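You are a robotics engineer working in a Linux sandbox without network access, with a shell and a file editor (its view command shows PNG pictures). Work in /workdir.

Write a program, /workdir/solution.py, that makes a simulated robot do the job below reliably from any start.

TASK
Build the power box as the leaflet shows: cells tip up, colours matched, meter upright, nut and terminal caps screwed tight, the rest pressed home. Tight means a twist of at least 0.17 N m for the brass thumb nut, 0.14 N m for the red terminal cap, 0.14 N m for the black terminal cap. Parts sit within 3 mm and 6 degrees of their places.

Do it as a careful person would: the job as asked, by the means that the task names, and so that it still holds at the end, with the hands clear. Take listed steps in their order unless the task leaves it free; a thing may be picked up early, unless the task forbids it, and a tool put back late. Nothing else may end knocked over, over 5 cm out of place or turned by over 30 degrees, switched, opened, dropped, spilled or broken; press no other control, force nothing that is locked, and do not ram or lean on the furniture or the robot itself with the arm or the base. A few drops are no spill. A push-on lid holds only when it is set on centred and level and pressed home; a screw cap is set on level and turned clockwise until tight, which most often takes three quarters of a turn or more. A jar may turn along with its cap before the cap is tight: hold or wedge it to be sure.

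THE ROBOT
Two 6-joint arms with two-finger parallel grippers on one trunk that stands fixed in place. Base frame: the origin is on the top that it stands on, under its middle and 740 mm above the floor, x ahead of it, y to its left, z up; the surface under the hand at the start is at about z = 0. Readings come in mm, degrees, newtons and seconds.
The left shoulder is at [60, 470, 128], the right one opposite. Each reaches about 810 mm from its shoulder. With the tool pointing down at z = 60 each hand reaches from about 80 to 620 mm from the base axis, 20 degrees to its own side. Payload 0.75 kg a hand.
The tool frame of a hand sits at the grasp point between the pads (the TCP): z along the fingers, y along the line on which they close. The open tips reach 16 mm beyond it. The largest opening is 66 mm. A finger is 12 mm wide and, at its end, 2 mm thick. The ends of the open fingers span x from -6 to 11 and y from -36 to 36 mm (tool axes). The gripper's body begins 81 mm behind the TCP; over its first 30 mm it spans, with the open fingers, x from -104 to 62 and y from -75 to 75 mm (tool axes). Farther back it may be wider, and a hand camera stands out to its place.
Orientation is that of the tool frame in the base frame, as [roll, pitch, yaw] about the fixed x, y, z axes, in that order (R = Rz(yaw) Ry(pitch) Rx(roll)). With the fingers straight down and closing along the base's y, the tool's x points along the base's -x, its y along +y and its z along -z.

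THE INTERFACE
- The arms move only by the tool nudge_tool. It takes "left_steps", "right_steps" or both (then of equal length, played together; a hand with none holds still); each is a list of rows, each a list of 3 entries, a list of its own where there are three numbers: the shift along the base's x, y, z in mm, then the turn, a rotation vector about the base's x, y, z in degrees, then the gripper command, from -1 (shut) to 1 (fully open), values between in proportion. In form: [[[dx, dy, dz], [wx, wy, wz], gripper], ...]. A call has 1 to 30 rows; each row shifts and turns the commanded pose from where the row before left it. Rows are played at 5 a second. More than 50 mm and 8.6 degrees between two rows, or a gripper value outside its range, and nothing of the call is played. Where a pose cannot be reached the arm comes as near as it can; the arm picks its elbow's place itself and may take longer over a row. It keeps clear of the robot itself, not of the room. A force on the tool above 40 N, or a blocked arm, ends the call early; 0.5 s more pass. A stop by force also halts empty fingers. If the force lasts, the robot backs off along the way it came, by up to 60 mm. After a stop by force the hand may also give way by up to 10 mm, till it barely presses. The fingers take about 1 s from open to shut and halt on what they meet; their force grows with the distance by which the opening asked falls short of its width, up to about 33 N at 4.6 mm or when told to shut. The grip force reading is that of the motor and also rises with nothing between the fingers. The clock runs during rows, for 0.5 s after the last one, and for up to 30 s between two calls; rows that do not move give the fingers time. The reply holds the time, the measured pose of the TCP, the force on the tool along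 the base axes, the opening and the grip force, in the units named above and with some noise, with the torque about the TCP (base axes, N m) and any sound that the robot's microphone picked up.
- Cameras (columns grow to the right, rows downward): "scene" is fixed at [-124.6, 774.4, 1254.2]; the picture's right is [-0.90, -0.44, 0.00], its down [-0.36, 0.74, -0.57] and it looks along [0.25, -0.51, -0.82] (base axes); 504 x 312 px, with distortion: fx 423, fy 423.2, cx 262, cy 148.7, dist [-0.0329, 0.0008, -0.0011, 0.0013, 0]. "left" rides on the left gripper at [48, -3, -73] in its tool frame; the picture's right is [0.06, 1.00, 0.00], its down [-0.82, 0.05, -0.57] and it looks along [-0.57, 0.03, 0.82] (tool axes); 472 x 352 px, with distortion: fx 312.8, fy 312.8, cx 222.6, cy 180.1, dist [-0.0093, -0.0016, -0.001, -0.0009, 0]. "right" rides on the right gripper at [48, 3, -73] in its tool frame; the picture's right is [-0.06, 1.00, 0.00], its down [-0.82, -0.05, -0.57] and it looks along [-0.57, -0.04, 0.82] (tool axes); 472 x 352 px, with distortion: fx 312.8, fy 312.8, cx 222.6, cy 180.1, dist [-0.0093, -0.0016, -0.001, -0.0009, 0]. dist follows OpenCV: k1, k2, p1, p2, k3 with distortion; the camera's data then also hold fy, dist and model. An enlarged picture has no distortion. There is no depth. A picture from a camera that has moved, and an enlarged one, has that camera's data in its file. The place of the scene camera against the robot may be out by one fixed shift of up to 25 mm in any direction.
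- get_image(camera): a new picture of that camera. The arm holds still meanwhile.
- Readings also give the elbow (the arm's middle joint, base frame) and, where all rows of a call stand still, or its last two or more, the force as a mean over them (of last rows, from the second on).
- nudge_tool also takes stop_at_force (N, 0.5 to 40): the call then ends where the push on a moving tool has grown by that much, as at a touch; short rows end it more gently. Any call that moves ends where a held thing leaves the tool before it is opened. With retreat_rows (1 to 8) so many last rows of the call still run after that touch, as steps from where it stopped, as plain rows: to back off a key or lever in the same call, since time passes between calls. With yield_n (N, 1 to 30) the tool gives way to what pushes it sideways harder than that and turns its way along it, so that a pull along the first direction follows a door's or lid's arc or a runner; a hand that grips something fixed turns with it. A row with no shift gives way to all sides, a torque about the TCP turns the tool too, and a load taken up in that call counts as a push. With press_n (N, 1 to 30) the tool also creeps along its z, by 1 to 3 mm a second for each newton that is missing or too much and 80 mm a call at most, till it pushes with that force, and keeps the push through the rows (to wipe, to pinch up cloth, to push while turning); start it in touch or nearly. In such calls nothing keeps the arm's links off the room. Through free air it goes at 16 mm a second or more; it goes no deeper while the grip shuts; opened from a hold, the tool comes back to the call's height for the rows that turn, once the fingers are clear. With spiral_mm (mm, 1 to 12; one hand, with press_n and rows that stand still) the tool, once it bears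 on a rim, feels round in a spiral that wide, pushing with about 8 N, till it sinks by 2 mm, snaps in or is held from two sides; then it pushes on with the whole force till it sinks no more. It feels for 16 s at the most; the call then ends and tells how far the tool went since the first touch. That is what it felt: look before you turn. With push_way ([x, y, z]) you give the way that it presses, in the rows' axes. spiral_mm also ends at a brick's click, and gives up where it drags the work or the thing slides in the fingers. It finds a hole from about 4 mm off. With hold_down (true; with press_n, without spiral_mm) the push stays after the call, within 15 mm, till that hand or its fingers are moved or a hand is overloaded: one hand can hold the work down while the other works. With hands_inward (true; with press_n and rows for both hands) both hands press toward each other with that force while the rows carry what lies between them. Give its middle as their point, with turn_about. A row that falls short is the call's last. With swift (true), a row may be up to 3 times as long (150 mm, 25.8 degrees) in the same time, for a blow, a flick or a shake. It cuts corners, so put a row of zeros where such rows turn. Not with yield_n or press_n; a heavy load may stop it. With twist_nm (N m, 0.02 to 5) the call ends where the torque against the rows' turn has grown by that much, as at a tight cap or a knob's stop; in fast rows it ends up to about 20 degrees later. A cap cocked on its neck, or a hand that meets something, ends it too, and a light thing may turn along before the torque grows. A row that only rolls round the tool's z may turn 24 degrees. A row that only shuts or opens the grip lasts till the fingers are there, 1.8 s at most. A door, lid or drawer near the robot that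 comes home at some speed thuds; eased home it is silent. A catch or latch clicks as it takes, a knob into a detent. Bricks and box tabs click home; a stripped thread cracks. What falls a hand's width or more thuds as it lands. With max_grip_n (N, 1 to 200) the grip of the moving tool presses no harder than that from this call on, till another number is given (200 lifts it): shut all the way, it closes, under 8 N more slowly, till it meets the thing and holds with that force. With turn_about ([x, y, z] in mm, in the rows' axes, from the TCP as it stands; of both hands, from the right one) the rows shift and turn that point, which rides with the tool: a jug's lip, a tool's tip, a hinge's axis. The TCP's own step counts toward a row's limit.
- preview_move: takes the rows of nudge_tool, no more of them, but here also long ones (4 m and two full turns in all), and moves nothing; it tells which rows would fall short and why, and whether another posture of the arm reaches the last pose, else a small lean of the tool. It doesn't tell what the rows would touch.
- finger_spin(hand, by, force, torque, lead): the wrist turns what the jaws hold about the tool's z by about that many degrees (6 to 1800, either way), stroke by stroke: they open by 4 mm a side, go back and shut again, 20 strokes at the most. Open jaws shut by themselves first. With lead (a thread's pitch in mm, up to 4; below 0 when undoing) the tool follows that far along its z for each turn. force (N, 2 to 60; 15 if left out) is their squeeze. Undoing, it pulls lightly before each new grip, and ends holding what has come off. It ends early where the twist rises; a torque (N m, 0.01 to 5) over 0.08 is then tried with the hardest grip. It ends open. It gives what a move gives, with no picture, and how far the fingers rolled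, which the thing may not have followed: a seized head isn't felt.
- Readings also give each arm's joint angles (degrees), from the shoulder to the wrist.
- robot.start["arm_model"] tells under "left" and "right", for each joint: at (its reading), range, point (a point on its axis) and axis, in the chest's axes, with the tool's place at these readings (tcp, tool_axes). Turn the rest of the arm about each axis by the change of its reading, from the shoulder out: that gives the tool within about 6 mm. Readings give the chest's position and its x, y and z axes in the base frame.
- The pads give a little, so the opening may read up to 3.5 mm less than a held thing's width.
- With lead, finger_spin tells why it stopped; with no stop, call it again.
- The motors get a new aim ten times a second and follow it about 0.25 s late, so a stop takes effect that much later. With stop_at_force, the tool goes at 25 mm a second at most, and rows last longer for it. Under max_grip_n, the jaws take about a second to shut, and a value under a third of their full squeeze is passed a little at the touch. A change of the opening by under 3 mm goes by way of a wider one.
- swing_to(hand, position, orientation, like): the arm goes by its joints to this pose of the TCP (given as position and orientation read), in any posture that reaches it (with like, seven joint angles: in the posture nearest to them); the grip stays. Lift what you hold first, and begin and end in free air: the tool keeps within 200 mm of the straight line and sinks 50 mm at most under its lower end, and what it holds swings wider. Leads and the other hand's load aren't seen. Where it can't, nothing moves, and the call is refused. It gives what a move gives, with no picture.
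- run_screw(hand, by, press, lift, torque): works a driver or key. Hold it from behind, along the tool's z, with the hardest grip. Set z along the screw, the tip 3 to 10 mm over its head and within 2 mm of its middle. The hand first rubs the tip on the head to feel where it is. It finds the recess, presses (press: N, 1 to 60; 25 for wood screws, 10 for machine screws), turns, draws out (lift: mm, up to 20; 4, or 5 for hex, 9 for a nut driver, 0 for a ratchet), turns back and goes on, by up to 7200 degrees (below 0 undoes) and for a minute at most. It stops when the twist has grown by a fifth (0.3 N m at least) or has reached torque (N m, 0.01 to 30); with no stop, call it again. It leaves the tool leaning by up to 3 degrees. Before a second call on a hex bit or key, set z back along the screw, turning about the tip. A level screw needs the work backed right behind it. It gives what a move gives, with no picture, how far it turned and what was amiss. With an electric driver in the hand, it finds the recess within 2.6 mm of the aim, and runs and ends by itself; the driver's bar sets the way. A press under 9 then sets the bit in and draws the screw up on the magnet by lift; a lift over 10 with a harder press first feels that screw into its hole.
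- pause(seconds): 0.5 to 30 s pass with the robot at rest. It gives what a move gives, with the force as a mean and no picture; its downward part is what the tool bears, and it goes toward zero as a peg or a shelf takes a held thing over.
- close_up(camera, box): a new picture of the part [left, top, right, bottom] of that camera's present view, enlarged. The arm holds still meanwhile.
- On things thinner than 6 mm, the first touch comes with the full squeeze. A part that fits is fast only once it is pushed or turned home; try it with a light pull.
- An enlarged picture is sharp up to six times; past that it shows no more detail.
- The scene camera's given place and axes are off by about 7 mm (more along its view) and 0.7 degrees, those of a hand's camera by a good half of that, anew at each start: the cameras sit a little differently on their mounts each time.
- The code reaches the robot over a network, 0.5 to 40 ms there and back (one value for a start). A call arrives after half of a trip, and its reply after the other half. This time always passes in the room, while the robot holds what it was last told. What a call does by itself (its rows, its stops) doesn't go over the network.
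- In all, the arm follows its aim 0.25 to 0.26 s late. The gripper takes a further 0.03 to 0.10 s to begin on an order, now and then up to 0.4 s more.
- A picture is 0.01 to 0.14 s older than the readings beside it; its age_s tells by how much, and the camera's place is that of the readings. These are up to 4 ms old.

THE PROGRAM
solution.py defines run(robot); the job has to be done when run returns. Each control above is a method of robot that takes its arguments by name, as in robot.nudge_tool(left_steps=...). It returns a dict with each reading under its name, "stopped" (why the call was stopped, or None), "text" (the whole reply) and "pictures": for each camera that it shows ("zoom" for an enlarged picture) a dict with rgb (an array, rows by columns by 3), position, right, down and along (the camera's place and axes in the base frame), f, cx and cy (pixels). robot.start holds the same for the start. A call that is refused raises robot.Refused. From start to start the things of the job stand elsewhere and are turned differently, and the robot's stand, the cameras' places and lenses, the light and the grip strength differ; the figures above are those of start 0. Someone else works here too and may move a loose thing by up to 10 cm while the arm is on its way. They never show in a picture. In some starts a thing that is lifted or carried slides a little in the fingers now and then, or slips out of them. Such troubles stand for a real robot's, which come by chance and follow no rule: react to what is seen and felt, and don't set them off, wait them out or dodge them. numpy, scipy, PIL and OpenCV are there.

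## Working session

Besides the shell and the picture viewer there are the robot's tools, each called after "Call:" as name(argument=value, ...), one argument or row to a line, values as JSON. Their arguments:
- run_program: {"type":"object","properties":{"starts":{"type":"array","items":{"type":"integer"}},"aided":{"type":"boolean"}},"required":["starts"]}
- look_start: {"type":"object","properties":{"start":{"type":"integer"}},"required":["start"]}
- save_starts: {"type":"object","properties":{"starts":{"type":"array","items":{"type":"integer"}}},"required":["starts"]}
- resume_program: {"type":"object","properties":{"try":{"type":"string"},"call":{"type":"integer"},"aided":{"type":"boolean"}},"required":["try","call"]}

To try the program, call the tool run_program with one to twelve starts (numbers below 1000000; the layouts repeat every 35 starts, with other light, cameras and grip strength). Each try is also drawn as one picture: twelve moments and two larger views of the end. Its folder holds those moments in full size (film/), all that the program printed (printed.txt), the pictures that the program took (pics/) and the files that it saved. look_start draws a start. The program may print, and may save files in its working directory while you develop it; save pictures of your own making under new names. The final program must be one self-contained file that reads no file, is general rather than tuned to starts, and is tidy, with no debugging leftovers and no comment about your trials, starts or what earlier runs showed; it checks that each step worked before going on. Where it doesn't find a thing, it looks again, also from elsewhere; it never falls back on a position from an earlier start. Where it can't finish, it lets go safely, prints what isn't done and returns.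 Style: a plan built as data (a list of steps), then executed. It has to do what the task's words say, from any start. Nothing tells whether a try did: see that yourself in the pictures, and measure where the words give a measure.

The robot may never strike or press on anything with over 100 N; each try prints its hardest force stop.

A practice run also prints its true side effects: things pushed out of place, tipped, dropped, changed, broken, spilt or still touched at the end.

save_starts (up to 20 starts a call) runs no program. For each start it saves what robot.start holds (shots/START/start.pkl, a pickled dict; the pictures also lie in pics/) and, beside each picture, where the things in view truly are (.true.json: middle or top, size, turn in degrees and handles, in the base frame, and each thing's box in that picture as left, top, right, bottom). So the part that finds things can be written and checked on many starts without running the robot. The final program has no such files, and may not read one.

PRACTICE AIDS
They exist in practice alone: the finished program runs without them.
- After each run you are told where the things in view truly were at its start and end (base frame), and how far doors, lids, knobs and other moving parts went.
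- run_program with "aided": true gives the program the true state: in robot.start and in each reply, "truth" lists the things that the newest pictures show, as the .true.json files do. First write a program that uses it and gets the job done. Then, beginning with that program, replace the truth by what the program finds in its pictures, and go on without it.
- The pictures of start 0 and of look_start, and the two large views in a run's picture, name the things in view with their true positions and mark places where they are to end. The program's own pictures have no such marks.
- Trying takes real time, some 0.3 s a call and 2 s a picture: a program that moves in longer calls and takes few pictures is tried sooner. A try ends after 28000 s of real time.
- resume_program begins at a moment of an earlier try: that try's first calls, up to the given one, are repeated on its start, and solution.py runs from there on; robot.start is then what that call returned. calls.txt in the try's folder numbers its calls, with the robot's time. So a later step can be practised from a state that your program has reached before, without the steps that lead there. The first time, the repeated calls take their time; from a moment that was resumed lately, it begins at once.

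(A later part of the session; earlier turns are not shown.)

View /workdir/runs/048_start401/film.png

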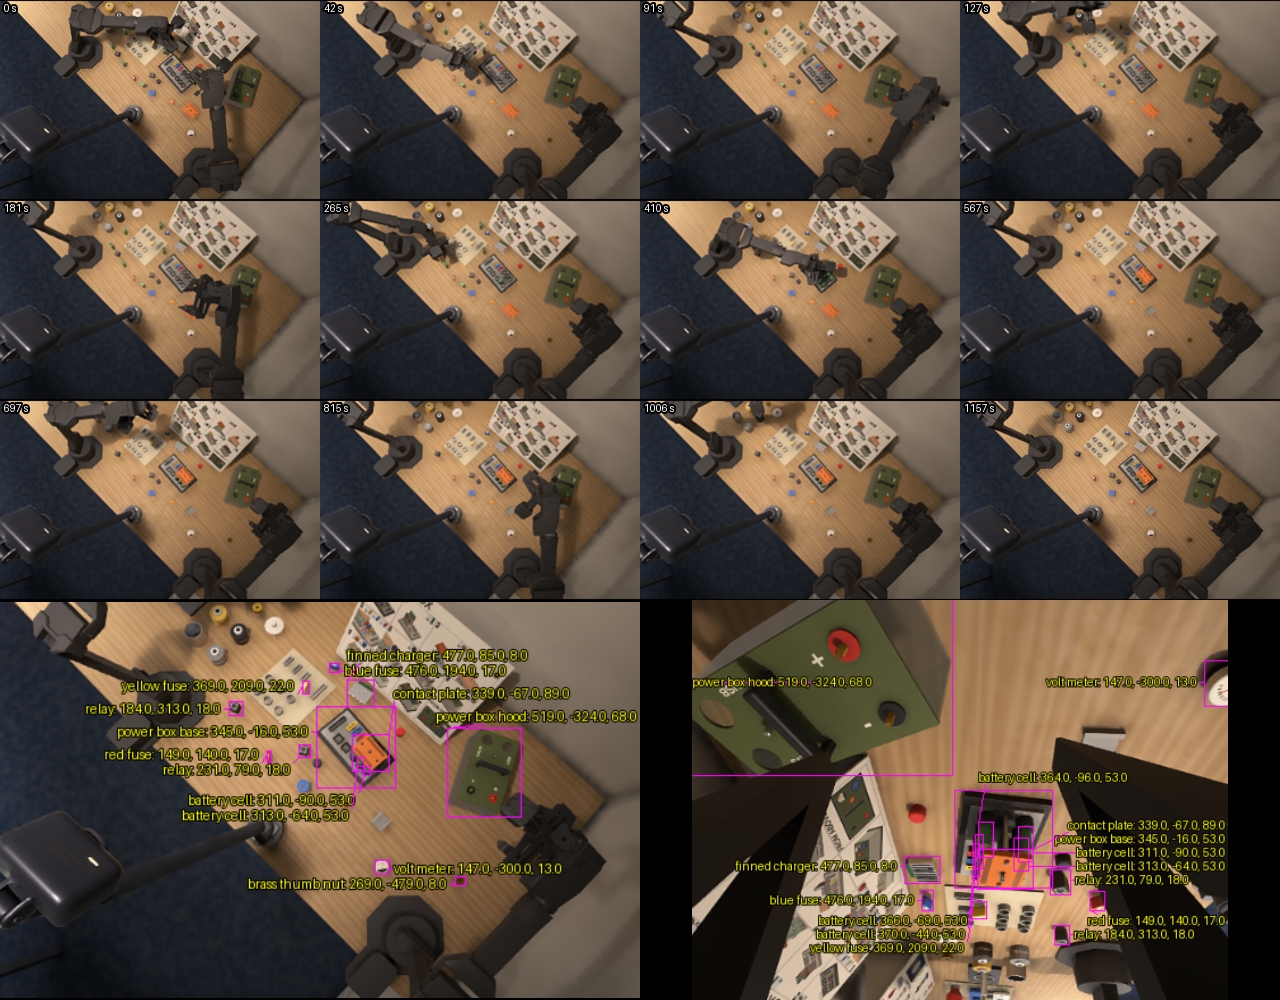

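```bash
cd /workdir && cat src/l_skills.py
```

```text
# ---------------------------------------------------------------- taking, carrying and laying down

class Handler:
    def __init__(self, bench, scout):
        self.bench, self.scout, self.shunned, self.latest, self.portraits = bench, scout, [], None, []

    def locate(self, arm, thing):
        """Checks a loose part from close by; tells whether it lies about as was thought."""
        others, before = self.bench.bodies(thing), thing.T
        self.scout.confirm(thing, [Chart(arm.look(thing.middle, 2 * thing.shape.radius + 40), others)], [], others, 12)
        change = change_between(before, thing.T, thing.shape.middle)
        return norm(change[:3]) < 12 and norm(change[3:]) < 12

    def pick(self, thing, leg):
        """Grips a part; tells False if it lies otherwise than the leg was planned for."""
        arm, bench = leg.arm, self.bench
        arm.grip = min(leg.width + 12, WIDEST)
        self.shunned.append((arm, thing.T @ leg.pick))
        bench.travel(arm, arm.joints_for(bench.hover(arm, thing.T @ leg.pick, 40)), rest=1)
        if not self.locate(arm, thing):
            self.shunned.pop()
            return False
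        goal = thing.T @ leg.pick
        goal = shift(z=max(0.0, -lowest_point(goal))) @ goal
        arm.follow(arm.line(bench.hover(arm, goal, 30)))
        arm.follow(arm.line(goal @ shift(z=-1)), pace=0.3)
        arm.settle(goal, 0.9, 1.5, 1.2, PAD)
        others = bench.bodies(thing)
        chart = Chart(arm.look(thing.middle, 2 * thing.shape.radius + 6), others)
        found = max((examine([chart], thing.kind, shift(*arm.tool[:3, :3] @ SIGHT * farther) @ thing.T, others, 2)
                     for farther in (0, -2, 2)), key=lambda match: match.score)
        LOG("  between view", chart.view.number, found.score, found.share, change_between(thing.T, found.T, thing.shape.middle))  #DBG
        FIT(chart.view, thing.kind, found.T)  #DBG
        if found.score < 0.25:
            raise Failed(f"the {thing.kind.name} is not between the fingers")
        thing.T = found.T @ leg.pick @ inv(leg.release)
        arm.open(0)
        LOG("  gripped", arm.opening, "of", leg.width)  #DBG
        if not -4.5 < arm.opening - leg.width < 2:
            arm.open(min(leg.width + 12, WIDEST))
            raise Failed(f"the fingers missed the {thing.kind.name}")
        slip = change_between(np.eye(4), inv(thing.T @ leg.release) @ arm.tool_at(chart.view.q), PAD)
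        arm.held, arm.hold, arm.bite = thing, inv(leg.release @ moved(np.eye(4), PAD, slip * [1, 0, 1, 0, 1, 0])), arm.opening
        self.portraits = [Portrait(chart.view, thing.shape, thing.T, others)]
        return True

    def gauge(self, arm):
        """Measures how the part sits in the fingers, in which it may have slid or swivelled; tells whether that worked."""
        thing, shape, others = arm.held, arm.held.shape, self.bench.bodies()
        view = arm.look(apply(arm.tool @ arm.hold, shape.middle), 2 * shape.radius + 14)
        guess, grip = arm.tool @ arm.hold, arm.tool @ pose(swing(EZ, SIGHT), PAD)
        T, likeness = trace(self.portraits, view, guess, grip, others)
        LOG("  gauge view", view.number, likeness, change_between(inv(grip) @ guess, inv(grip) @ T, apply(inv(arm.hold), PAD)))  #DBG
        if shape.radius > 45:
            found = fit([view], shape, T, spread(1, 0.7), others, reaches=(10, 6, 3))
            T, likeness = found.T, max(likeness, found.score)
        if thing.kind.dial:
            T = fit([view], shape, dialled(view, thing.kind, T), spread(0.1, (0.1, 0.1, 3), T), others, reaches=(6, 3)).T
        FIT(view, thing.kind, T)  #DBG
        if likeness < 0.24:
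            return False
        arm.hold, self.portraits[1:] = inv(arm.tool) @ T, [Portrait(view, shape, T, others)]
        return True

    def withdraw(self, arm, distance):
        """Lifts a hand that has a load, and draws an empty one back."""
        way = EZ if arm.held else -arm.tool[:3, 2]
        stations = arm.line(shift(*(way * distance)) @ arm.tool)
        arm.follow(stations[:1] + [q for q in stations[1:] if arm.leeway(q) > -6], 0.3)

    def put(self, arm, target):
        """Lays the held part down on the table; by feel, if it is not held as the target needs it."""
        thing, bench = arm.held, self.bench
        bench.travel(arm, arm.joints_for(bench.hover(arm, target @ inv(arm.hold), 25)), 1, arm.line(shift(z=25) @ arm.tool))
        if self.gauge(arm) and norm(gap(arm.tool @ arm.hold, target)[1]) < 15:
            goal = target @ inv(arm.hold)
            arm.follow(arm.line(shift(z=7) @ goal), pace=0.3)
            arm.settle(goal, 5, 2, 0.6, apply(arm.hold, thing.shape.middle), sinking=True)
            arm.sink(arm.tool[2, 3] - goal[2, 3] + 3)
        else:
            thing.plain = False
            while lowest_point(arm.tool) > 6 and arm.sink(6):
                pass
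        thing.T = pose(target[:3, :3], [*(arm.tool @ arm.hold)[:2, 3], target[2, 3]])
        LOG("  put", PS(arm.tool @ arm.hold), PS(target))  #DBG
        arm.send([arm.q])
        arm.release(12)
        self.withdraw(arm, 40)

    def lay_aside(self, arm):
        """Lays the held part down where its present hold allows it: flat if that can be done."""
        thing, choices, cloud = arm.held, [], self.bench.cloud()
        if thing.shape is HOOD:
            arm.follow([arm.q, *raised(arm, arm.q, BASE.high[2] + 15)], pace=0.3)
        spins = [pose(rz(spin)) for spin in range(0, 360, 30 if thing.kind.round else thing.kind.period)]
        for (place, room), yaw in itertools.product(free_places(self.bench, thing), range(0, 360, 30)):
            down = pose(rz(yaw) @ DOWN, [*place, 0])
            targets = [(200, shift(z=-lowest_point(down, arm.load)) @ down @ arm.hold)]
            targets += [(40 * (R is not UPRIGHT), thing.kind.resting(rz(yaw) @ R, *place) @ spin) for R in thing.kind.stands for spin in spins]
            for toll, target in targets:
                tool = target @ inv(arm.hold)
                q = arm.joints_for(tool)
                if arm.leeway(q) > 5 and lowest_point(tool) > -1 and abs(tool[2, 1]) < 0.3 and tool[2, 2] < -0.4 and trunk_room(tool) > 20:
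                    choices.append((toll + angle(tool[:3, 2], -EZ) + 900 / room + np.abs(q - arm.q).max() / 10, target))
        for _, target in sorted(choices, key=lambda choice: choice[0]):
            if self.bench.room(cloud, target @ inv(arm.hold), arm.opening + 12) > 5:
                return self.put(arm, target)
        raise Failed(f"there is no place to lay the {thing.kind.name} down")

    def move(self, thing, places):
        """Sets out to carry a part to the first of some poses that one hold can reach; tells whether there was one."""
        for place in places:
            leg = next_leg(self.bench, thing, place, self.shunned)
            if leg.last:
                if self.pick(thing, leg):
                    self.put(leg.arm, place)
                return True
        return False

    def make_room(self, thing, goal, cost):
        """Moves a neighbour aside that hinders the taking of a part; tells whether it did."""
        bench = self.bench
        near = {other: other.shape.distance(apply(inv(other.T), [thing.middle]))[0] for other in bench.standing(thing)
                if other.kind.grips and not other.carrier}
        for other in sorted((other for other in near if near[other] < 130), key=near.get)[:3]:
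            if next_leg(bench, thing, goal, self.shunned, [other]).cost + 2 * LEG_COST < cost:
                if self.move(other, places_aside(bench, other, thing)):
                    return True
        return False

    def clear_site(self, site):
        """Moves a loose part away that would be hard to take once its carrier is in place; tells whether it did."""
        bench, later, carrier = self.bench, copy.copy(self.bench), Thing(site.kind, site.frame)
        later.things = [thing for thing in bench.things if thing.kind is not site.kind] + [carrier]
        for step in (step for step in PLAN if step.onto == site.step.part):
            for thing in (thing for thing in self.scout.ranked(step.part) if thing.carrier is None):
                goal = site.frame @ shift(*step.place)
                later.clear_around(thing, 12)
                if next_leg(later, thing, goal, (), [carrier]).cost + LEG_COST < next_leg(later, thing, goal).cost:
                    bench.clear_around(thing, 12)
                    places = sorted(free_places(bench, thing), key=lambda entry: -entry[1])
                    if self.move(thing, [thing.kind.resting(thing.T[:3, :3], *place) for place, _ in places]):
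                        return True
        return False

    def set_upright(self, hood):
        """Takes the fallen hood by its handle, so lightly that it swivels, and tips it up onto its rim."""
        handle = hood.kind.grips[0].point
        way = [*hood.middle[:2], handle[2]] - apply(hood.T, handle)
        leg = next_leg(self.bench, hood, shift(*way) @ hood.T, self.shunned)
        if not leg.last:
            raise Failed("no hand can set the hood upright")
        if self.pick(hood, leg):
            arm, top, end = leg.arm, shift(z=way[2] + 12) @ leg.arm.tool, shift(*way + 4 * EZ) @ leg.arm.tool
            try:
                arm.send(rest=4, max_grip_n=5)
                arm.follow(arm.line(top) + arm.line(end, top), pace=0.2, rest=2)
            finally:
                arm.release(20)
                arm.send(rest=1, max_grip_n=200)
            self.withdraw(arm, 50)
            self.scout.recover(hood)

    def fetch(self, site):
        """Gets a part into a hand that can bring it to its place, changing the grip on the table if need be."""
        name = site.step.part
        for _ in range(9):
            if self.clear_site(site):
                continue
            loose = [thing for thing in self.scout.ranked(name) if thing.carrier is None]
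            if not loose:
                self.scout.search(name)
                continue
            thing = min(loose, key=lambda thing: (thing is not self.latest, thing.T[2, 2] < 0.9, -self.bench.elbow_room(thing)))
            self.latest = thing
            if not thing.plain and thing.kind in SMALL:
                self.scout.study(thing)
            self.bench.clear_around(thing, 12)
            if thing.kind is FALLEN_HOOD:
                self.set_upright(thing)
                continue
            leg = next_leg(self.bench, thing, site.frame, self.shunned)
            if leg.cost > 3.5 * LEG_COST and self.make_room(thing, site.frame, leg.cost):
                continue
            if leg.arm is None:
                self.bench.clear_around(thing, 35)
                raise Failed(f"no hand can take the {name} to its place")
            if thing.shape is HOOD and leg.last:
                site.come_over(leg.arm, shift(z=25) @ site.frame @ leg.release)
            if self.pick(thing, leg):
                if leg.last:
                    return leg.arm
                self.put(leg.arm, leg.target)
        raise Failed(f"no good hold of the {name} was got")


# ---------------------------------------------------------------- fitting a part into its place

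Tap = namedtuple("Tap", "place height pushed drift")


class Site:
    """The place of one part in the box. Heights count from where the part is home."""

    def __init__(self, handler, step):
        self.handler, self.bench, self.step = handler, handler.bench, step
        self.carrier, self.kind = self.bench.named(step.onto)[0], KINDS[step.part]
        self.thing, self.arm, self.fitter, self.grasp = None, None, None, None
        self.sounds_before, self.turned, self.sure, self.pressed_to = 0, 0.0, False, []

    @property
    def frame(self):
        return self.carrier.T @ shift(*self.step.place)

    def offset(self):
        return inv(self.frame) @ self.arm.tool @ self.arm.hold

    def height(self):
        return self.offset()[2, 3]

    def tool(self, height, aside=(0, 0)):
        return self.frame @ shift(*aside, height) @ inv(self.arm.hold)

    def latched(self):
        return self.step.snaps and "snap" in self.arm.heard[self.sounds_before:]

    def sight(self, strict=False, height=None):
        """Measures where the base or the hood is, as this hand's camera has it. What is already on the hood helps,
        and so does the part itself if its height is given."""
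        arm, carrier = self.arm, self.thing if self.thing and self.thing.shape is HOOD else self.carrier
        view, (shape, floor) = arm.look(), (LID, 12) if carrier.shape is HOOD else (BASE, 0)
        level = rz(heading(carrier.T[:, 0]))
        guess = pose(level, [*(self.frame[:3, 3] - level @ self.step.place)[:2], floor])
        marks = {thing: thing.own[:3, 3] for thing in self.bench.standing(self.thing) if thing.carrier is carrier and shape is LID}
        if height is not None:
            marks[self.thing] = self.step.place + height * EZ
        if marks:
            shape = Shape(*shape.prisms, *[prism for thing, place in marks.items() for prism in thing.shape.placed(*place)[:2]])
        others = self.bench.bodies(carrier, *marks) + ([(arm.held.shape, arm.tool @ arm.hold)] if arm.held else [])
        found = fit([view], shape, guess, spread((3, 3, 1), (0.3, 0.3, 1.5)), others)
        if found.score < 0.45:
            start = max((slid(view, shape, guess @ pose(rz(turn)), 12, others) for turn in (-4, -2, 0, 2, 4)),
                        key=lambda start: start[1])[0]
            again = fit([view], shape, guess, spread((10, 10, 1), (0.3, 0.3, 4)), others, start=start)
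            found = max(found, again, key=lambda found: found.score)
        LOG("  sight view", view.number, found.score, found.count, change_between(carrier.T, found.T, self.step.place), PS(found.T))  #DBG
        FIT(view, carrier.kind, found.T)  #DBG
        if found.count > 40 and found.score > 0.3:
            carrier.T = found.T
        elif found.count > 40 and strict:
            raise Lost(carrier, "has been moved")

    def come_over(self, arm, tool, first=()):
        """Goes to a tool pose over the box, making sure from a safe height that the box is still there."""
        self.arm, q = arm, arm.joints_for(tool)
        for high in raised(arm, q, apply(self.carrier.T, self.carrier.shape.high)[2] + 12)[-1:]:
            self.bench.travel(arm, high, 1, first)
            before, first = self.carrier.T, ()
            self.sight(strict=True)
            q = arm.joints_for(self.carrier.T @ inv(before) @ tool)
        self.bench.travel(arm, q, 1, first)
        self.sight(strict=True)

    def insert(self, arm):
        """Taps the held part down where its hole most likely is, till it goes in and home or sticks fast."""
        self.arm, step, scale, taps = arm, self.step, max(1.0, self.kind.shape.radius / 55), []
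        if norm(self.offset()[:3, 3]) > 6 or not self.aligned(self.offset()):
            self.approach()
        hold = arm.hold
        for _ in range(10):
< truncated lines 271-354 >
... LOG("  pushed", force, PS(self.offset()), arm.bearing())  #DBG
            if arm.stopped or self.height() < -4:
                break
            if self.height() > before - 1:
                force += 3.5 if step.snaps or (self.height() > 6 and not step.twist) else np.inf
        arm.send([arm.q])
        self.measure()
        LOG("  entered", PS(self.offset()), arm.heard[self.sounds_before:])  #DBG
        WITNESS(self, arm, "in")  #DBG
        if self.latched():
            return self.height() < step.depth - 3
        lean, aside = (4.5, 3) if step.snaps else (15, 8)
        return angle(self.offset()[:3, 2], EZ) < lean and norm(self.offset()[:2, 3]) < aside and self.height() < (rim - 1.5 if step.twist else 5)

    def inspect(self):
        """The pose of the fitted part, counted from home; None if it does not show there."""
        self.sight()
        shape, others = self.kind.shape, self.bench.bodies(self.thing)
        view = self.arm.look(self.thing.middle, 2 * shape.radius + 25)
        found = max((fit([view], shape, self.frame @ shift(z=height), spread((0.2, 0.2, 3), 4), others, reaches=(12, 7, 4), ground=None)
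                     for height in np.arange(0, self.step.depth + 1, 3)), key=lambda found: found.score)
        T = found.T
        if self.kind.dial:
            T = fit([view], shape, dialled(view, self.kind, T), spread(0.3, (0.3, 0.3, 3), T), others, reaches=(6, 3)).T
        LOG("  INSPECT", self.step.part, "view", view.number, found.score, found.count, PS(inv(self.frame) @ T))  #DBG
        FIT(view, self.kind, T)  #DBG
        WITNESS(self, self.arm, "after")  #DBG
        return inv(self.frame) @ T if found.score > (0.27 if shape is CELL else 0.35) else None

    def press(self, offset=pose()):
        """Presses on the part's top with the shut fingers, at its high side if it leans."""
        arm, high = self.arm, self.kind.shape.high
        top = apply(self.frame, [*np.clip(-30 * offset[:2, 2], -0.8, 0.8) * np.maximum(high[:2] - 8, 0), high[2]])
        tip = TIP_CORNERS.mean(0) - 4 * EX * np.clip(5 * arm.tool[2, 0], -1, 1)
        tool = pose(arm.tool[:3, :3], top - arm.tool[:3, :3] @ tip)
        arm.follow(arm.line(shift(z=20) @ tool), pace=0.5)
        arm.open(0)
        arm.follow(arm.line(shift(z=10) @ tool), pace=0.4)
        arm.settle(tool, 1.2, 2, 3, tip, sinking=True)
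        self.sounds_before = len(arm.heard)
        arm.sink(arm.tool[2, 3] - tool[2, 3] + 2)
        for force in (6, 11, 15):
            if not self.latched():
                arm.push(force, tip)
        LOG("  PRESSED", self.step.part, apply(arm.tool, tip) - top, arm.heard[self.sounds_before:])  #DBG
        self.pressed_to.append(apply(arm.tool, tip)[2])
        arm.send([arm.q])
        self.handler.withdraw(arm, 35)

    def upright(self, arm, height, roll):
        """Joint positions with the fingers around the part's rim, as straight down as the arm's reach allows."""
        point = apply(self.frame, self.kind.grips[0].point + EZ * height)
        tools = [pose(rot(arm.outward(point) * lean) @ DOWN, point) @ shift(z=5.5 - TIP) for lean in np.arange(0, 12, 0.25)]
        q = arm.joints_for(np.array(tools))
        return np.append(q[np.argmax(np.minimum(q[:, 2], JOINT_LOW[2])), :5], roll)

    def screw(self):
        """Turns a nut or cap down its thread, stroke by stroke, till it is tight. One that binds early is backed off."""
        arm = max(self.bench.arms, key=lambda arm: 10 * (arm is self.arm) - max(norm(self.frame[:3, 3] - SHOULDER[arm.hand]), 480))
        arm.grip = width = self.kind.grips[0].width + 8
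        height = max(0.0, self.step.turns - self.turned) * THREAD_PITCH
        self.come_over(arm, arm.tool_at(self.upright(arm, height + 25, -160)))
        arm.follow([self.upright(arm, height + 20, -160)])
        arm.follow([self.upright(arm, height + 1, -160)], pace=0.3)
        for stroke in range(16):
            self.sight(height=height)
            arm.settle(arm.tool_at(self.upright(arm, height, arm.q[5])), 0.9, 1.2, 0.9, 10 * EZ, tries=5)
            arm.open(0)
            if abs(arm.opening - width + 9) > 3.5:
                arm.open(width)
                raise Failed(f"the fingers missed the {self.step.part}")
            arm.push(1.5, 10 * EZ, rows=1)
            start, tight = arm.q[5], self.wind()
            if tight and stroke < 6 and self.turned + (arm.q[5] - start) / 360 < self.step.turns - 1.2:
                LOG("  BINDS", self.turned, arm.q[5] - start)  #DBG
                tight = not arm.roll(start - 5 - arm.aim[5])
            self.turned += (arm.q[5] - start) / 360
            height = max(0.0, self.step.turns - self.turned) * THREAD_PITCH
            LOG("  stroke", stroke, arm.q[5] - start, "w", arm.opening, "Mz", arm.torque[2], "turned", self.turned, apply(inv(self.frame), arm.tool[:3, 3]))  #DBG
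            if arm.torque[2] > 0.1:
                arm.send([arm.q])
            arm.open(width)
            WITNESS(self, arm, "stroke")  #DBG
            if tight:
                return self.handler.withdraw(arm, 40)
            arm.roll(-163 - arm.q[5])
        raise Failed(f"the {self.step.part} did not get tight")

    def wind(self):
        """One stroke: fast while the thread runs free, and by small steps once it grips. Tells whether it is tight."""
        arm, twists, need = self.arm, [], self.step.twist
        while arm.aim[5] < 158 and arm.opening > self.kind.grips[0].width - 8:
            if not twists or (len(twists) > 3 and max(twists[-3:]) < 0.1):
                twists = [0.0]
                arm.roll(163 - arm.aim[5], twist_nm=0.06)
                continue
            arm.roll(8)
            twists.append((arm.torque[2] + np.radians(arm.aim[5] - arm.q[5]) * STIFFNESS[5]) / 2)
            LOG("   twist", arm.q[5], arm.torque[2], np.radians(arm.aim[5] - arm.q[5]) * STIFFNESS[5])  #DBG
            if np.mean(twists[-2:]) > 1.6 * need + 0.06 or (len(twists) > 8 and min(twists[-8:]) > need + 0.06):
                return True
        return False

    def drag(self, way):
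        """Grips the empty socket at this place and slides the base along by it."""
        bench, cloud = self.bench, self.bench.cloud()
        grasps = [pose(rz(turn) @ ry(lean) @ DOWN, 7 * EZ) @ shift(*-PAD) for turn in (0, 180) for lean in range(-24, 25, 8)]

        def merit(arm, tool):
            leeway = arm.leeway(arm.joints_for(np.array([shift(z=25), shift(*way)]) @ tool)).min()
            return min(leeway, bench.room(cloud[cloud[:, 2] > 40], tool, 38), 10) - 20 * tool[2, 2]

        arm, grasp = max(itertools.product(bench.arms, grasps), key=lambda choice: merit(choice[0], self.frame @ choice[1]))
        LOG("DRAG", way, arm.hand, PS(self.frame @ grasp), merit(arm, self.frame @ grasp))  #DBG
        arm.grip = 38
        self.come_over(arm, shift(z=25) @ self.frame @ grasp)
        arm.follow(arm.line(shift(z=2) @ self.frame @ grasp), pace=0.3)
        arm.settle(self.frame @ grasp, 1.2, 1.2, 1.5, PAD)
        arm.open(0)
        start, goal = arm.tool, shift(*way) @ arm.tool
        for _ in range(3):
            if norm(gap(arm.tool, goal)[0]) > 5 and arm.opening > 21 and not arm.stopped:
                arm.send(np.linspace(arm.aim, arm.aim + arm.joints_for(goal) - arm.q, 9)[1:])
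        arm.send([arm.q])
        self.carrier.T = shift(*gap(start, arm.tool)[0][:2]) @ self.carrier.T
        LOG("  dragged", arm.opening, gap(start, arm.tool))  #DBG
        arm.open(38)
        self.handler.withdraw(arm, 60)
        self.sight(strict=True)

    def build(self):
        """Fits the part unless it is in already, screws or presses it home as need be, and makes sure that it is."""
        step = self.step
        if self.thing is None:
            self.insert(next((arm for arm in self.bench.arms if arm.held), None) or self.handler.fetch(self))
        else:
            self.sure = False
            self.go_back()
        if self.kind.shape is HOOD:
            return self.press()
        offset = pose() if self.sure else self.check(step.depth)
        if step.twist:
            self.screw()
            if self.turned < step.turns - 1.2:
                self.check(3)
        elif not self.latched() and (step.snaps or offset[2, 3] > 3):
            self.press(offset)
            if step.snaps and not self.latched():
                self.press(self.check(step.depth))
            self.check(step.depth if self.latched() else -np.inf if step.snaps else 3)

    def check(self, most):
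        """The pose of the part from home. Where a glance does not show it in its place, at most so high, it is studied.
        One that is amiss counts as loose again."""
        thing, offset = self.thing, self.inspect()
        if offset is None or offset[2, 3] > most or not self.aligned(offset):
            self.loosen()
            self.handler.scout.study(thing, self.carrier)
            offset = inv(self.frame) @ thing.T
            LOG("  CHECKED", PS(offset))  #DBG
            flush = offset[2, 3] + angle(offset[:3, 2], EZ) / 2 < 1
            if not (flush or offset[2, 3] < most) or norm(offset[:2, 3]) > 3.5 or not self.aligned(offset):
                raise Amiss(f"the {self.step.part} does not sit in its place")
            self.thing, thing.own, thing.carrier = thing, shift(*self.step.place), self.carrier
            self.go_back()
        return offset

    def loosen(self):
        self.thing.own, self.thing.carrier, self.thing.plain = self.thing.T, None, True
        self.handler.latest, self.thing = self.thing, None

    def take_off(self):
        """Lays the loosened part down on the table, unless it is there already."""
        for thing in self.bench.named(self.step.part):
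            if norm((thing.T - self.frame)[:2, 3]) < 50:
                leg = next_leg(self.bench, thing, self.frame)
                if not (leg.last and self.handler.pick(thing, leg)):
                    raise Failed(f"the {self.step.part} cannot be taken off")
                self.handler.lay_aside(leg.arm)

    def aligned(self, offset):
        return angle(offset[:3, 2], EZ) < 14 and (self.kind.shape is not METER or abs(heading(offset[:, 0])) < 5)

    def go_back(self):
        self.fitter.grip = 40
        self.come_over(self.fitter, self.bench.hover(self.fitter, self.frame @ self.grasp, 45))


class Builder:
    def __init__(self, robot):
        self.heard, self.sites, self.unheard = [], [], 0
        self.arms = [Arm(robot, hand, self.heard) for hand in HANDS]
        self.bench = Bench(self.arms)
        self.scout = Scout(self.bench, Counter([step.part for step in PLAN] + ["base", "tray"]))
        self.handler = Handler(self.bench, self.scout)

    def prepare(self):
        for arm in self.arms:
            arm.follow([arm.home])
            arm.parked = True
        self.scout.take_stock()
        try:
            self.draw_near()
        except Failed as trouble:
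            LOG("TROUBLE", trouble)  #DBG
            self.recover(trouble)

    def draw_near(self):
        """Slides the empty base a little nearer if one of its screws lies at the very end of the arms' reach."""
        site = Site(self.handler, next(step for step in PLAN if step.part == "relay"))
        base, others = site.carrier.T, self.bench.cloud(site.carrier) * [1, 1, 0]

        def stretch(way):
            screws = apply(shift(*way) @ base, [step.place for step in PLAN if step.twist])
            return np.min([norm((screws - shoulder)[:, :2]) for shoulder in SHOULDER.values()], 0).max()

        def cost(way):
            room = BASE.distance(apply(inv(shift(*way) @ base), others)).min()
            return max(stretch(way), 535) + norm(way) / 10 - min(room, 40) / 2 - 10 * min(room, 12)

        if stretch((0, 0)) > 555:
            way = min((way for way in square(0, 7, 5).reshape(-1, 2) if norm(way) < 36), key=cost)
            LOG("NEAR", way, stretch((0, 0)), stretch(way), cost(np.zeros(2)), cost(way))  #DBG
            if stretch(way) < stretch((0, 0)) - 8:
                site.drag(way)

    def persist(self, action):
        """Does something, and tries again after putting right what went wrong."""
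        trouble = None
        for _ in range(9):
            try:
                if trouble:
                    self.recover(trouble)
                return action()
            except TROUBLES as error:
                trouble = error
                LOG("TROUBLE", error, "" if isinstance(error, Failed) else "CRASH " + __import__("traceback").format_exc())  #DBG
        raise trouble

    def recover(self, trouble):
        for arm in self.arms:
            if not arm.parked and lowest_point(arm.tool, arm.load) < 150:
                if not arm.held and arm.grip < arm.opening - 3:
                    arm.release(8)
                self.handler.withdraw(arm, 35)
        if self.handler.latest and not isinstance(trouble, Amiss):
            self.handler.latest.plain = False
        if isinstance(trouble, Lost):
            self.scout.recover(trouble.thing)
        else:
            for arm in self.arms:
                if arm.held:
                    self.handler.lay_aside(arm)

    def carry_out(self, step):
        """Builds a part in and fastens what came loose by it. A hood that stands proud is taken off and set on anew."""
        site = Site(self.handler, step)
        self.handler.shunned.clear()
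        self.persist(site.build)
        self.sites.append(site)
        self.persist(self.refasten)
        hood = self.hood
        if hood and self.open_catches() > 0 and (hood.pressed_to[-1] > min(hood.pressed_to) + 2 or not hood.sure):
            LOG("RESEAT")  #DBG
            hood.loosen()
            self.persist(hood.take_off)
            self.persist(hood.build)
        self.unheard += self.open_catches()

    @property
    def hood(self):
        return next((site for site in self.sites if site.kind.shape is HOOD), None)

    def open_catches(self):
        """How many of the parts that snap home have newly come loose, to judge by the sounds."""
        return sum(site.step.snaps for site in self.sites) - self.heard.count("snap") + self.heard.count("pop") - self.unheard

    def refasten(self):
        """Presses fitted parts home again till each catch that let go has been heard to take."""
        sites = [site for site in self.sites[::-1] if site.step.snaps]
        if self.hood:
            sites = [self.hood, *sites[:sites.index(self.hood) + 1]]
        for site in sites:
            if self.open_catches() > 0:
                site.go_back()
                site.press()

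    def finish(self):
        """Presses the hood once more, since the work on top of it can loosen it."""
        self.hood.go_back()
        self.hood.press()

    def stand_back(self):
        """Lays down what the hands still hold, and takes them clear of the work."""
        self.recover(None)
        for arm in self.arms:
            if not arm.parked:
                self.bench.travel(arm, arm.home)
```

```bash
cd /workdir && cat src/k_scout.py
```

```text
# ---------------------------------------------------------------- looking around

TABLE = np.array([(x, y, 15.0) for x in range(20, 631, 30) for y in range(-740, 561, 30)
                  if 130 < min(math.hypot(x - s[0], y - s[1]) for s in SHOULDER.values()) < 690 and math.hypot(x, y) > 70])
MAP_STEP = 8
MAP = np.moveaxis(np.mgrid[-80:780:MAP_STEP, -900:760:MAP_STEP, :1][..., 0], 0, -1).astype(float)
SMALL = [kind for kind in KINDS.values() if kind.shape.radius < 100]
SURE, LIKELY, PLAUSIBLE = 0.63, 0.5, 0.42


class Scout:
    """Keeps the bench's list of things up to date. Stock tells how many there are of each kind."""

    def __init__(self, bench, stock):
        self.bench, self.arms, self.stock = bench, bench.arms, stock
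        self.outlooks = {arm: self.list_outlooks(arm) for arm in self.arms}
        self.refuted, self.misses = [], Counter()

    @staticmethod
    def list_outlooks(arm):
        """Joint positions to look from, the camera's place at each, and which cells of the table it sees well."""
        points = itertools.product((120, 240, 360, 480), arm.side * np.arange(0, 661, 110), [0])
        q, cameras = map(np.concatenate, zip(*(arm.gazes(np.array(p), (400, 480), (-15, 5, 20)) for p in points)))
        lens, sees = copy.copy(arm.lens), []
        lens.hidden = grown(lens.hidden, 22)
        for lens.camera in cameras:
            rays = TABLE - lens.camera[:3, 3]
            sees.append(lens.shows(lens.project(TABLE), 25) & (unit(rays)[:, 2] < -0.74) & (TABLE[:, 1] * arm.side > -200))
        return q, cameras[:, :3, 3], np.array(sees)

    def tour(self, cells, stations):
        """Takes the cameras around till the cells have been in view, keeping off the stations that were used before.
        Yields a picture from each place."""
        wanted, least = cells.astype(float), 0.015 * cells.sum()
        while True:
            choices = []
            for arm in (arm for arm in self.arms if not arm.held):
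                q, eyes, sees = self.outlooks[arm]
                gain = sees @ wanted * np.all([norm(eyes - eye) > 50 for eye in stations], 0)
                worth = gain / (300 + 250 * arm.parked + np.abs(q - arm.q).max(1))
                choices.append((worth.max(), gain[worth.argmax()], arm, worth.argmax()))
            _, gain, arm, best = max(choices, key=lambda choice: choice[0])
            if gain <= least:
                return
            q, eye, sees = (column[best] for column in self.outlooks[arm])
            stations.append(eye)
            if self.visit(arm, q):
                wanted[sees] = 0
                yield arm.look()

    def visit(self, arm, q, opening=WIDEST):
        arm.grip = opening
        try:
            self.bench.travel(arm, q, rest=1)
        except Failed:
            return False
        return True

    def calibrate(self):
        """Finds the base and calibrates both arms on it; gives the views of the table that were taken."""
        stations, base = [], None
        for view in itertools.chain(*(self.tour(norm(TABLE - [330, 0, 0]) < reach, stations) for reach in (220, 400, 900))):
            view.arm.gains = white_balance([view])
            base = spot_base(Chart(view))
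            if base is not None:
                break
        else:
            raise Failed("the base was not found")
        close, views = [], []
        for arm in sorted(self.arms, key=lambda arm: arm.parked):
            options = arm.gazes(base[:3, 3] + 20 * EZ, (330, 420, 520), (10, 25, 40, 55))[0]
            options, chosen, whole = options[np.abs(options[:, 5]) < 120], [arm.q], []
            for _ in range(5):
                chosen.append(options[np.argmax(np.min([norm((options - q) * [2, 2, 1, 1, 1, 0.6]) for q in chosen], 0))])
            for q, opening in zip(sorted(chosen[1:], key=lambda q: -q[5] * arm.q[5]), (WIDEST, 30, WIDEST, WIDEST, WIDEST)):
                if not self.visit(arm, q, opening):
                    continue
                if opening < WIDEST:
                    whole.append(arm.look())
                    arm.open(WIDEST)
                whole.append(arm.look())
                arm.gains = white_balance(whole)
                spotted = spot_base(Chart(whole[-1]))
                base = base if spotted is None else spotted
                close.append((arm.look(base[:3, 3] + 30 * EZ, 240), base))
            reconcile(arm, whole)
            calibrate_mount(arm, whole)
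            views += whole
        base = calibrate_joints(self.arms, [s for s in (sight_base(view, T, True) for view, T in close) if s], base)
        base = calibrate_joints(self.arms, [s for s in (sight_base(view, base, False) for view, _ in close) if s], base)
        LOG("calib", DBG["calib"], PS(base))  #DBG
        self.bench.things = [Thing(KINDS["base"], base)]
        return [view.arm.adopt(view) for view in views]

    def map_table(self, views):
        """Takes the table's ends for walls, what hides its far side for propped leaflets, and other strangers for heaps."""
        bench, known = self.bench, self.certain()
        space = MAP + np.multiply.outer([0, 20, 40], EZ)[:, None, None]
        paints = np.array([Chart(view, known).at(view.project(np.vstack(space))) for view in views])
        seen, wood, card = (mask.sum(0).reshape(space.shape[:3]) for mask in (paints != UNSEEN, among(WOOD)[paints], among(CARD)[paints]))
        parts = np.vstack([ROBOT_BODY] + [apply(thing.T, thing.shape.cloud) for thing in bench.things
                                          if thing.score > LIKELY or thing.kind not in SMALL])
        explained = cKDTree(parts[:, :2]).query(MAP[..., :2], distance_upper_bound=14)[0] < 14
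        regions = ndimage.label(ndimage.binary_opening(wood[0] > 0.1 * seen[0]))[0]
        table = regions == np.bincount(regions[regions > 0]).argmax()
        bench.low[1], bench.high[0] = min(MAP[table, 1].min(), -570), max(MAP[table, 0].max(), 650)
        for arm in self.arms:
            arm.wall = max(arm.wall, (arm.side * (MAP[table, 1] - SHOULDER[arm.hand][1])).max())
        beyond = ~ndimage.binary_fill_holes(table | explained)
        beyond = beyond[tuple(ndimage.distance_transform_edt((seen[0] == 0) & ~explained, return_indices=True)[1])]
        beyond = ndimage.binary_opening(beyond & (MAP[..., 0] > 430), np.ones((2, 2)))
        height = 2.5 * (MAP[..., 0] - np.maximum.accumulate(np.where(beyond, 0, MAP[..., 0])))
        heaps = ndimage.binary_opening((wood + 0.6 * card < 0.34 * seen) & ~explained & ~beyond, np.ones((1, 2, 2)))
        heaps[2] &= heaps[1]
        clutter = np.vstack([(MAP + height[..., None] * EZ)[beyond & (height < 290)], space[heaps] + 10 * EZ])
        bench.clutter = clutter[(clutter[:, 0] > 0) & (bench.indoors(clutter) > 0)]
        perches = [apply(thing.T, thing.shape.cloud) for thing in bench.things if thing.kind.perches]
        bench.doubtful = np.vstack([MAP[~table & ~explained], *perches])

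    def take_stock(self):
        self.map_table(self.calibrate() + self.survey(self.stock, 3))
        for thing in self.bench.things:
            rolls = thing.kind.round and thing.T[2, 2] < 0.9
            thing.plain = thing.shape.radius > 45 or (thing.score >= SURE and not rolls and not self.bench.uneven(thing.T[:3, 3]))

    def ranked(self, name):
        """The things of a kind that are most likely the real ones."""
        return sorted(self.bench.named(name), key=lambda thing: -thing.score)[:self.stock.get(name, 4)]

    def certain(self, *without):
        return [(thing.shape, thing.T) for thing in self.bench.standing(*without)
                if thing.score >= (SURE if thing.kind in SMALL else PLAUSIBLE) and thing in self.ranked(thing.kind.name)]

    def lenience(self, kind):
        """How much less is asked of a sighting after the whole table has shown nothing better."""
        return 0.04 * min(self.misses[kind.name], 3)

    def enter(self, thing):
        """Lists a thing that was seen, unless a better sighting claims its place."""
        if thing and thing.score >= PLAUSIBLE - self.lenience(thing.kind):
            thing.score -= 0.08 * sum(other.kind is thing.kind and clash(other, thing) for other in self.refuted)
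            rivals = [other for other in self.bench.standing() if clash(other, thing)]
            weight = {other: other.score + (other.kind not in SMALL) for other in [thing, *rivals]}
            if max(weight, key=weight.get) is thing:
                self.bench.things = [other for other in self.bench.things if other not in rivals] + [thing]

    def scan(self, view, hood_lost):
        """Lists what a view shows. Small parts are told apart in enlarged pictures."""
        bench, tried = self.bench, []
        for kind in [KINDS["hood"], KINDS["tray"]] + [FALLEN_HOOD] * hood_lost:
            if not any(thing.score > 0.9 for thing in bench.named(kind.name)):
                known = [body for body in self.certain() if body[0] is not kind.shape]
                chart = Chart(view, known)
                for patch, kinds in leads(chart, [kind]):
                    self.enter(identify(bench, [chart], kinds, patch, known))

        def fresh(chart):
            for patch, kinds in leads(chart, SMALL):
                place = chart.view.on_level(patch.pixel, 20)
                if chart.at(patch.pixel[None, None])[0, 0] != UNSEEN and not any(
                        colours == patch.colours and norm(place - other) < 12 for colours, other in tried):
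                    yield patch, kinds, place

        for _, _, centre in fresh(Chart(view, self.certain())):
            chart = Chart(view.arm.look(centre, 140), self.certain())
            for patch, kinds, place in fresh(chart):
                tried.append((patch.colours, place))
                thing = identify(bench, [chart], kinds, patch, self.certain())
                self.enter(thing)
                if thing and thing.score >= SURE:
                    chart.strike(thing.shape, thing.T)

    def survey(self, names, laps, near=None):
        """Looks around, first near a place if one is given, till all parts of these kinds have been seen; gives the views."""
        def missing(level):
            return [name for name in names if sum(thing.score >= level for thing in self.bench.named(name)) < self.stock[name]]

        stations, views, everywhere = [], [], np.ones(len(TABLE), bool)
        rounds = [] if near is None else [norm(TABLE[:, :2] - near[:2]) < reach for reach in (120, 120, 220)]
        for cells in rounds + [everywhere] * laps:
            for view in self.tour(cells, stations):
                self.scan(view, names == ["hood"])
                views.append(view)
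                if near is not None and not missing(SURE):
                    break
            if not missing(LIKELY):
                break
        self.misses.update(missing(LIKELY))
        self.bench.things = [thing for thing in self.bench.things if thing in self.ranked(thing.kind.name) or thing.score >= SURE]
        LOG("survey", len(stations), ["%s %.2f %d,%d%s" % (t.kind.name, t.score, *t.middle[:2], " lying" * int(t.T[2, 2] < .9)) for t in self.bench.things if t.score < 1])  #DBG
        return views

    def circle(self, thing, others, carrier):
        """Charts of a part from above and from two sides. A carrier under it sets their cameras right."""
        bench, charts = self.bench, []
        arm = min(self.arms, key=lambda arm: norm(thing.middle - SHOULDER[arm.hand]) + 100 * arm.parked)
        q, cameras = arm.gazes(thing.middle, (280, 340, 400), range(-30, 46, 15))
        ways = unit(cameras[:, :3, 3] - thing.middle)
        blocked = [np.isfinite(render(others, (corner + thing.middle) / 2, ways)[0]) for corner in apply(thing.T, thing.shape.corners)]
        bother = 0.7 * np.mean(blocked, 0) + norm(cameras[:, :3, 3] - thing.middle) / 3000
        fresh, apart = ways[:, 2], np.ones(len(q))
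        for _ in range(3):
            best = np.argmax(fresh - bother - np.abs(q - arm.q).max(1) / 1500)
            fresh = apart = np.minimum(apart, np.minimum(norm(ways - ways[best]), 0.6))
            if self.visit(arm, q[best]):
                view = arm.look(thing.middle, 2 * thing.shape.radius + (110 if carrier else 60))
                if carrier:
                    found = fit([view], carrier.shape, carrier.T, spread(2, 0.5), bench.bodies(carrier), start=slid(view, carrier.shape, carrier.T, 6)[0])
                    view.camera = carrier.T @ inv(found.T) @ view.camera
                charts.append(Chart(view, others))
        if not charts:
            raise Failed(f"the {thing.kind.name} cannot be looked at")
        return charts

    def study(self, thing, carrier=None):
        """Learns for sure what a part is and how it lies. On a carrier it may be cocked."""
        others = self.certain(thing)
        charts = self.circle(thing, others, carrier)
        hints = [(0, Patch(PAINTS, charts[0].view.project(thing.middle), 0, False), [thing.kind])]
        hints += [(i, patch, kinds) for i, chart in enumerate(charts[:2])
                  for patch, kinds in leads(chart, SMALL if thing.score < SURE else [thing.kind])
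                  if norm(chart.view.on_level(patch.pixel, thing.middle[2]) - thing.middle) < 35]
        sightings = [identify(self.bench, charts[i:] + charts[:i], kinds, patch, others) for i, patch, kinds in hints]
        for way in range(0, 360, 60) if carrier else ():
            cocked = moved(thing.T, thing.shape.middle, np.array([0, 0, 8, *rz(way)[:, 0] * 35]))
            sightings.append(Thing(thing.kind, *examine(charts, thing.kind, cocked, others)[:2]))
        self.confirm(thing, charts, sightings, others)
        thing.plain = True

    def confirm(self, thing, charts, sightings, others, reach=4.0):
        """Gives a part the pose that fits the charts best, unless they show nothing or something else there."""
        before, found = thing.T, examine(charts, thing.kind, thing.T, others, reach)
        score = found.score + 0.06 if thing.plain or thing.kind not in SMALL else found.score * (0.45 + 0.55 * found.share)
        best = max((other for other in [Thing(thing.kind, found.T, score), *sightings] if other and norm(other.middle - thing.middle) < 40),
                   key=lambda other: other.score, default=Thing(thing.kind, before, 0.0))
        LOG("  locate" if thing.plain else "  STUDY", thing.kind.name, "view", charts[0].view.number, found.score, found.share, "known", thing.score, "best", best.kind.name, best.score, change_between(before, best.T, thing.shape.middle), PS(best.T))  #DBG
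        DBG["best"] = [FIT(chart.view, best.kind, best.T) for chart in charts] and best  #DBG
        if best.kind is not thing.kind or best.score < np.clip(1 - thing.score, 0.38, 0.47) - self.lenience(thing.kind):
            self.refuted += [thing] * (not thing.plain)
            raise Lost(thing, "is not where it was seen")
        alike = (best.T @ pose(rz(turn)) for turn in range(0, 360, thing.kind.period))
        thing.T, thing.score = min(alike, key=lambda T: norm(gap(before, T)[1])), max(thing.score, best.score, SURE)

    def search(self, name):
        """Looks the whole table over anew for a kind of part of which none is left in the list."""
        if self.misses[name] > 5:
            raise Failed(f"no {name} was found")
        self.bench.things = [thing for thing in self.bench.things
                             if thing.carrier or thing.kind not in SMALL or (thing.score >= SURE and self.misses[name] < 3)]
        self.survey([name], 2)

    def recover(self, thing):
        """Finds a thing again that is not where it was."""
        if thing.shape is BASE or (thing.shape is HOOD and thing.carrier):
            return self.follow_base(thing)
        self.bench.things = [other for other in self.bench.things if other is not thing]
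        self.survey([thing.kind.name], 1, thing.middle)

    def follow_base(self, carrier):
        """Finds the base with all that is built onto it, by the edges of the base or of its hood."""
        bench, stations = self.bench, []
        parts = [prism for thing in bench.things if thing.carrier is carrier for prism in thing.shape.placed(*thing.own[:3, 3])[:2]]
        whole = Shape(*carrier.shape.prisms, *parts)
        for reach in (100, 100, 150, 150, 250):
            for view in self.tour(norm(TABLE[:, :2] - carrier.T[:2, 3]) < reach, stations):
                chart = Chart(view)
                T = max((chart.match(whole, carrier.T @ pose(rz(turn)), 130) for turn in range(-48, 49, 6)),
                        key=lambda match: match.score).T
                close, others = view.arm.look(apply(T, whole.middle), 260), [(Shape(*parts), T)] if parts else []
                T = max((slid(close, carrier.shape, T @ pose(rz(turn)), 15, others) for turn in range(-6, 7, 2)),
                        key=lambda found: found[1])[0]
                found = fit([close], carrier.shape, T, spread((10, 10, 3), (0.3, 0.3, 3)), others, reaches=(8, 5, 3))
                LOG("follow", close.number, found.score, PS(found.T), "was", PS(carrier.T))  #DBG
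                if found.score > 0.4:
                    carrier.T = found.T
                    return
        raise Lost(carrier, "was not found again")
```

```bash
cd /workdir && sed -n 262,358p src/l_skills.py
```

```text
        self.sight(strict=True)

    def insert(self, arm):
        """Taps the held part down where its hole most likely is, till it goes in and home or sticks fast."""
        self.arm, step, scale, taps = arm, self.step, max(1.0, self.kind.shape.radius / 55), []
        if norm(self.offset()[:3, 3]) > 6 or not self.aligned(self.offset()):
            self.approach()
        hold = arm.hold
        for _ in range(10):
            self.sounds_before = len(arm.heard)
            self.measure()
            if taps and norm(gap(hold, arm.hold)[1]) > 8:
                raise Failed(f"the {step.part} has turned in the fingers")
            if norm(rotvec(self.offset())) > 9 or norm(self.offset()[:2, 3]) > 12:
                self.approach()
                self.measure()
            point, (aside, rim) = arm.hold[:3, 3], self.next_tap(taps, scale)
            level = min(self.height(), step.depth)
            arm.settle(self.tool(level, aside), 0.55 * scale, 1, 1.2 / scale, point, sinking=True)
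            LOG("  over", PS(self.offset()), aside, rim)  #DBG
            WITNESS(self, arm, "over")  #DBG
            arm.sink(self.height() - level + 5)
            drift = self.offset()[:2, 3] - aside
            if self.height() > level - 3.5:
                arm.push(4, point)
            LOG("  SUNK", step.part, len(taps), step.depth - self.height(), PS(self.offset()), "drift", drift)  #DBG
            taps.append(Tap(self.offset()[:2, 3], self.height(), self.height() < rim, drift))
            if len(taps) > 1 and min(tap.height for tap in taps) > step.depth + 7:
                raise Failed(f"something is in the way of the {step.part}")
            if self.height() < rim and self.seat(point, rim):
                break
            arm.sink(min(self.height() - step.depth - 5, -5))
            if self.height() < min(rim, 6):
                LOG("  STUCK")  #DBG
                arm.send([arm.q])
                break
        else:
            raise Failed(f"the {step.part} did not go in")
        self.turned, self.sure = 0.0, (self.latched() or step.twist > 0) and self.aligned(self.offset())
        self.thing, self.fitter, self.grasp = arm.held, arm, inv(arm.hold)
        self.thing.own, self.thing.carrier, self.thing.score = shift(*step.place), self.carrier, 1.0
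        self.let_go()

    def let_go(self):
        """Opens the fingers till they are as clear of the part as of its neighbours, and draws them back."""
        arm, cloud = self.arm, self.bench.cloud()
        clear = {slack: min(slack / 2, self.bench.room(cloud[cloud[:, 2] > lowest_point(arm.tool) - 1], arm.tool, arm.opening + 1 + slack))
                 for slack in range(4, 13, 2)}
        LOG("  let go", np.array(list(clear.values())))  #DBG
        arm.release(max(clear, key=clear.get))
        self.handler.withdraw(arm, 45)

    def approach(self):
        arm, depth = self.arm, self.step.depth
        self.check_hold()
        self.come_over(arm, self.bench.hover(arm, self.tool(depth), 25), arm.line(shift(z=25) @ arm.tool))
        self.handler.gauge(arm)
        self.check_hold()
        arm.follow(arm.line(self.tool(max(self.height() - 4, depth + 15))))
        arm.follow(arm.line(self.tool(depth + 7)), pace=0.3)

    def measure(self):
        if not (self.handler.gauge(self.arm) or self.latched()):
            raise Failed(f"the {self.step.part} has turned in the fingers")
        self.sight()

    def check_hold(self):
        room = self.bench.room(self.bench.cloud(), self.tool(max(0, self.step.depth - 6)), self.arm.opening)
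        if room < -4 or self.arm.leeway(self.arm.joints_for(self.tool(0))) < -6 or self.tool(0)[2, 2] > -0.3:
            raise Failed(f"the {self.step.part} cannot be brought to its place as it is held")

    def next_tap(self, taps, scale):
        """From the taps so far: where to aim so as to end at the likeliest place of the hole, and the height under which
        the part is in it. Its distance from the camera is known least well: one that lands too high is farther off."""
        ray = (inv(self.frame) @ self.arm.tool)[:3, :3] @ SIGHT
        excess = np.clip(max([tap.height for tap in taps], default=0) - self.step.depth - 0.5, 0, 3.5)
        rim = self.step.depth + 0.7 * excess - (1.2 if self.step.snaps else 3)
        places = square(0, 18, 0.25).reshape(-1, 2)
        odds = (1 + (norm(places) ** 2 - (0.75 if self.kind.round else 0.4) * (places @ unit(ray[:2])) ** 2) / 2.5) ** -2.5
        places = places * scale - 0.7 * excess * ray[:2]
        for tap in taps:
            odds *= 1 - (0.5 if tap.pushed else 0.88 * (tap.height > rim)) * np.exp(-(norm(places - tap.place) / (1.05 * scale)) ** 4)
        return places[odds.argmax()] - sum(np.clip(tap.drift, -2, 2) for tap in taps) / (len(taps) + 2), rim

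    def seat(self, point, rim):
        """Pushes the part on, harder where it halts too early unless an off-centre hold would wedge it.
        Tells whether it got as far as it should."""
        arm, step, force, entry = self.arm, self.step, 4.0, self.offset()[:2, 3]
        firm = step.snaps and norm(apply(inv(arm.hold), PAD)[:2]) < 8
        while force < (16 if firm and self.height() < rim - 3 else 8) and not (self.latched() and self.height() < 4):
            before, aside = self.height(), np.clip(self.offset()[:2, 3], entry - 1, entry + 1)
            arm.push(force, point, self.tool(max(0, before - 5), aside) if before > 3 and not step.twist else None)
            LOG("  pushed", force, PS(self.offset()), arm.bearing())  #DBG
            if arm.stopped or self.height() < -4:
                break
            if self.height() > before - 1:
                force += 3.5 if step.snaps or (self.height() > 6 and not step.twist) else np.inf
```

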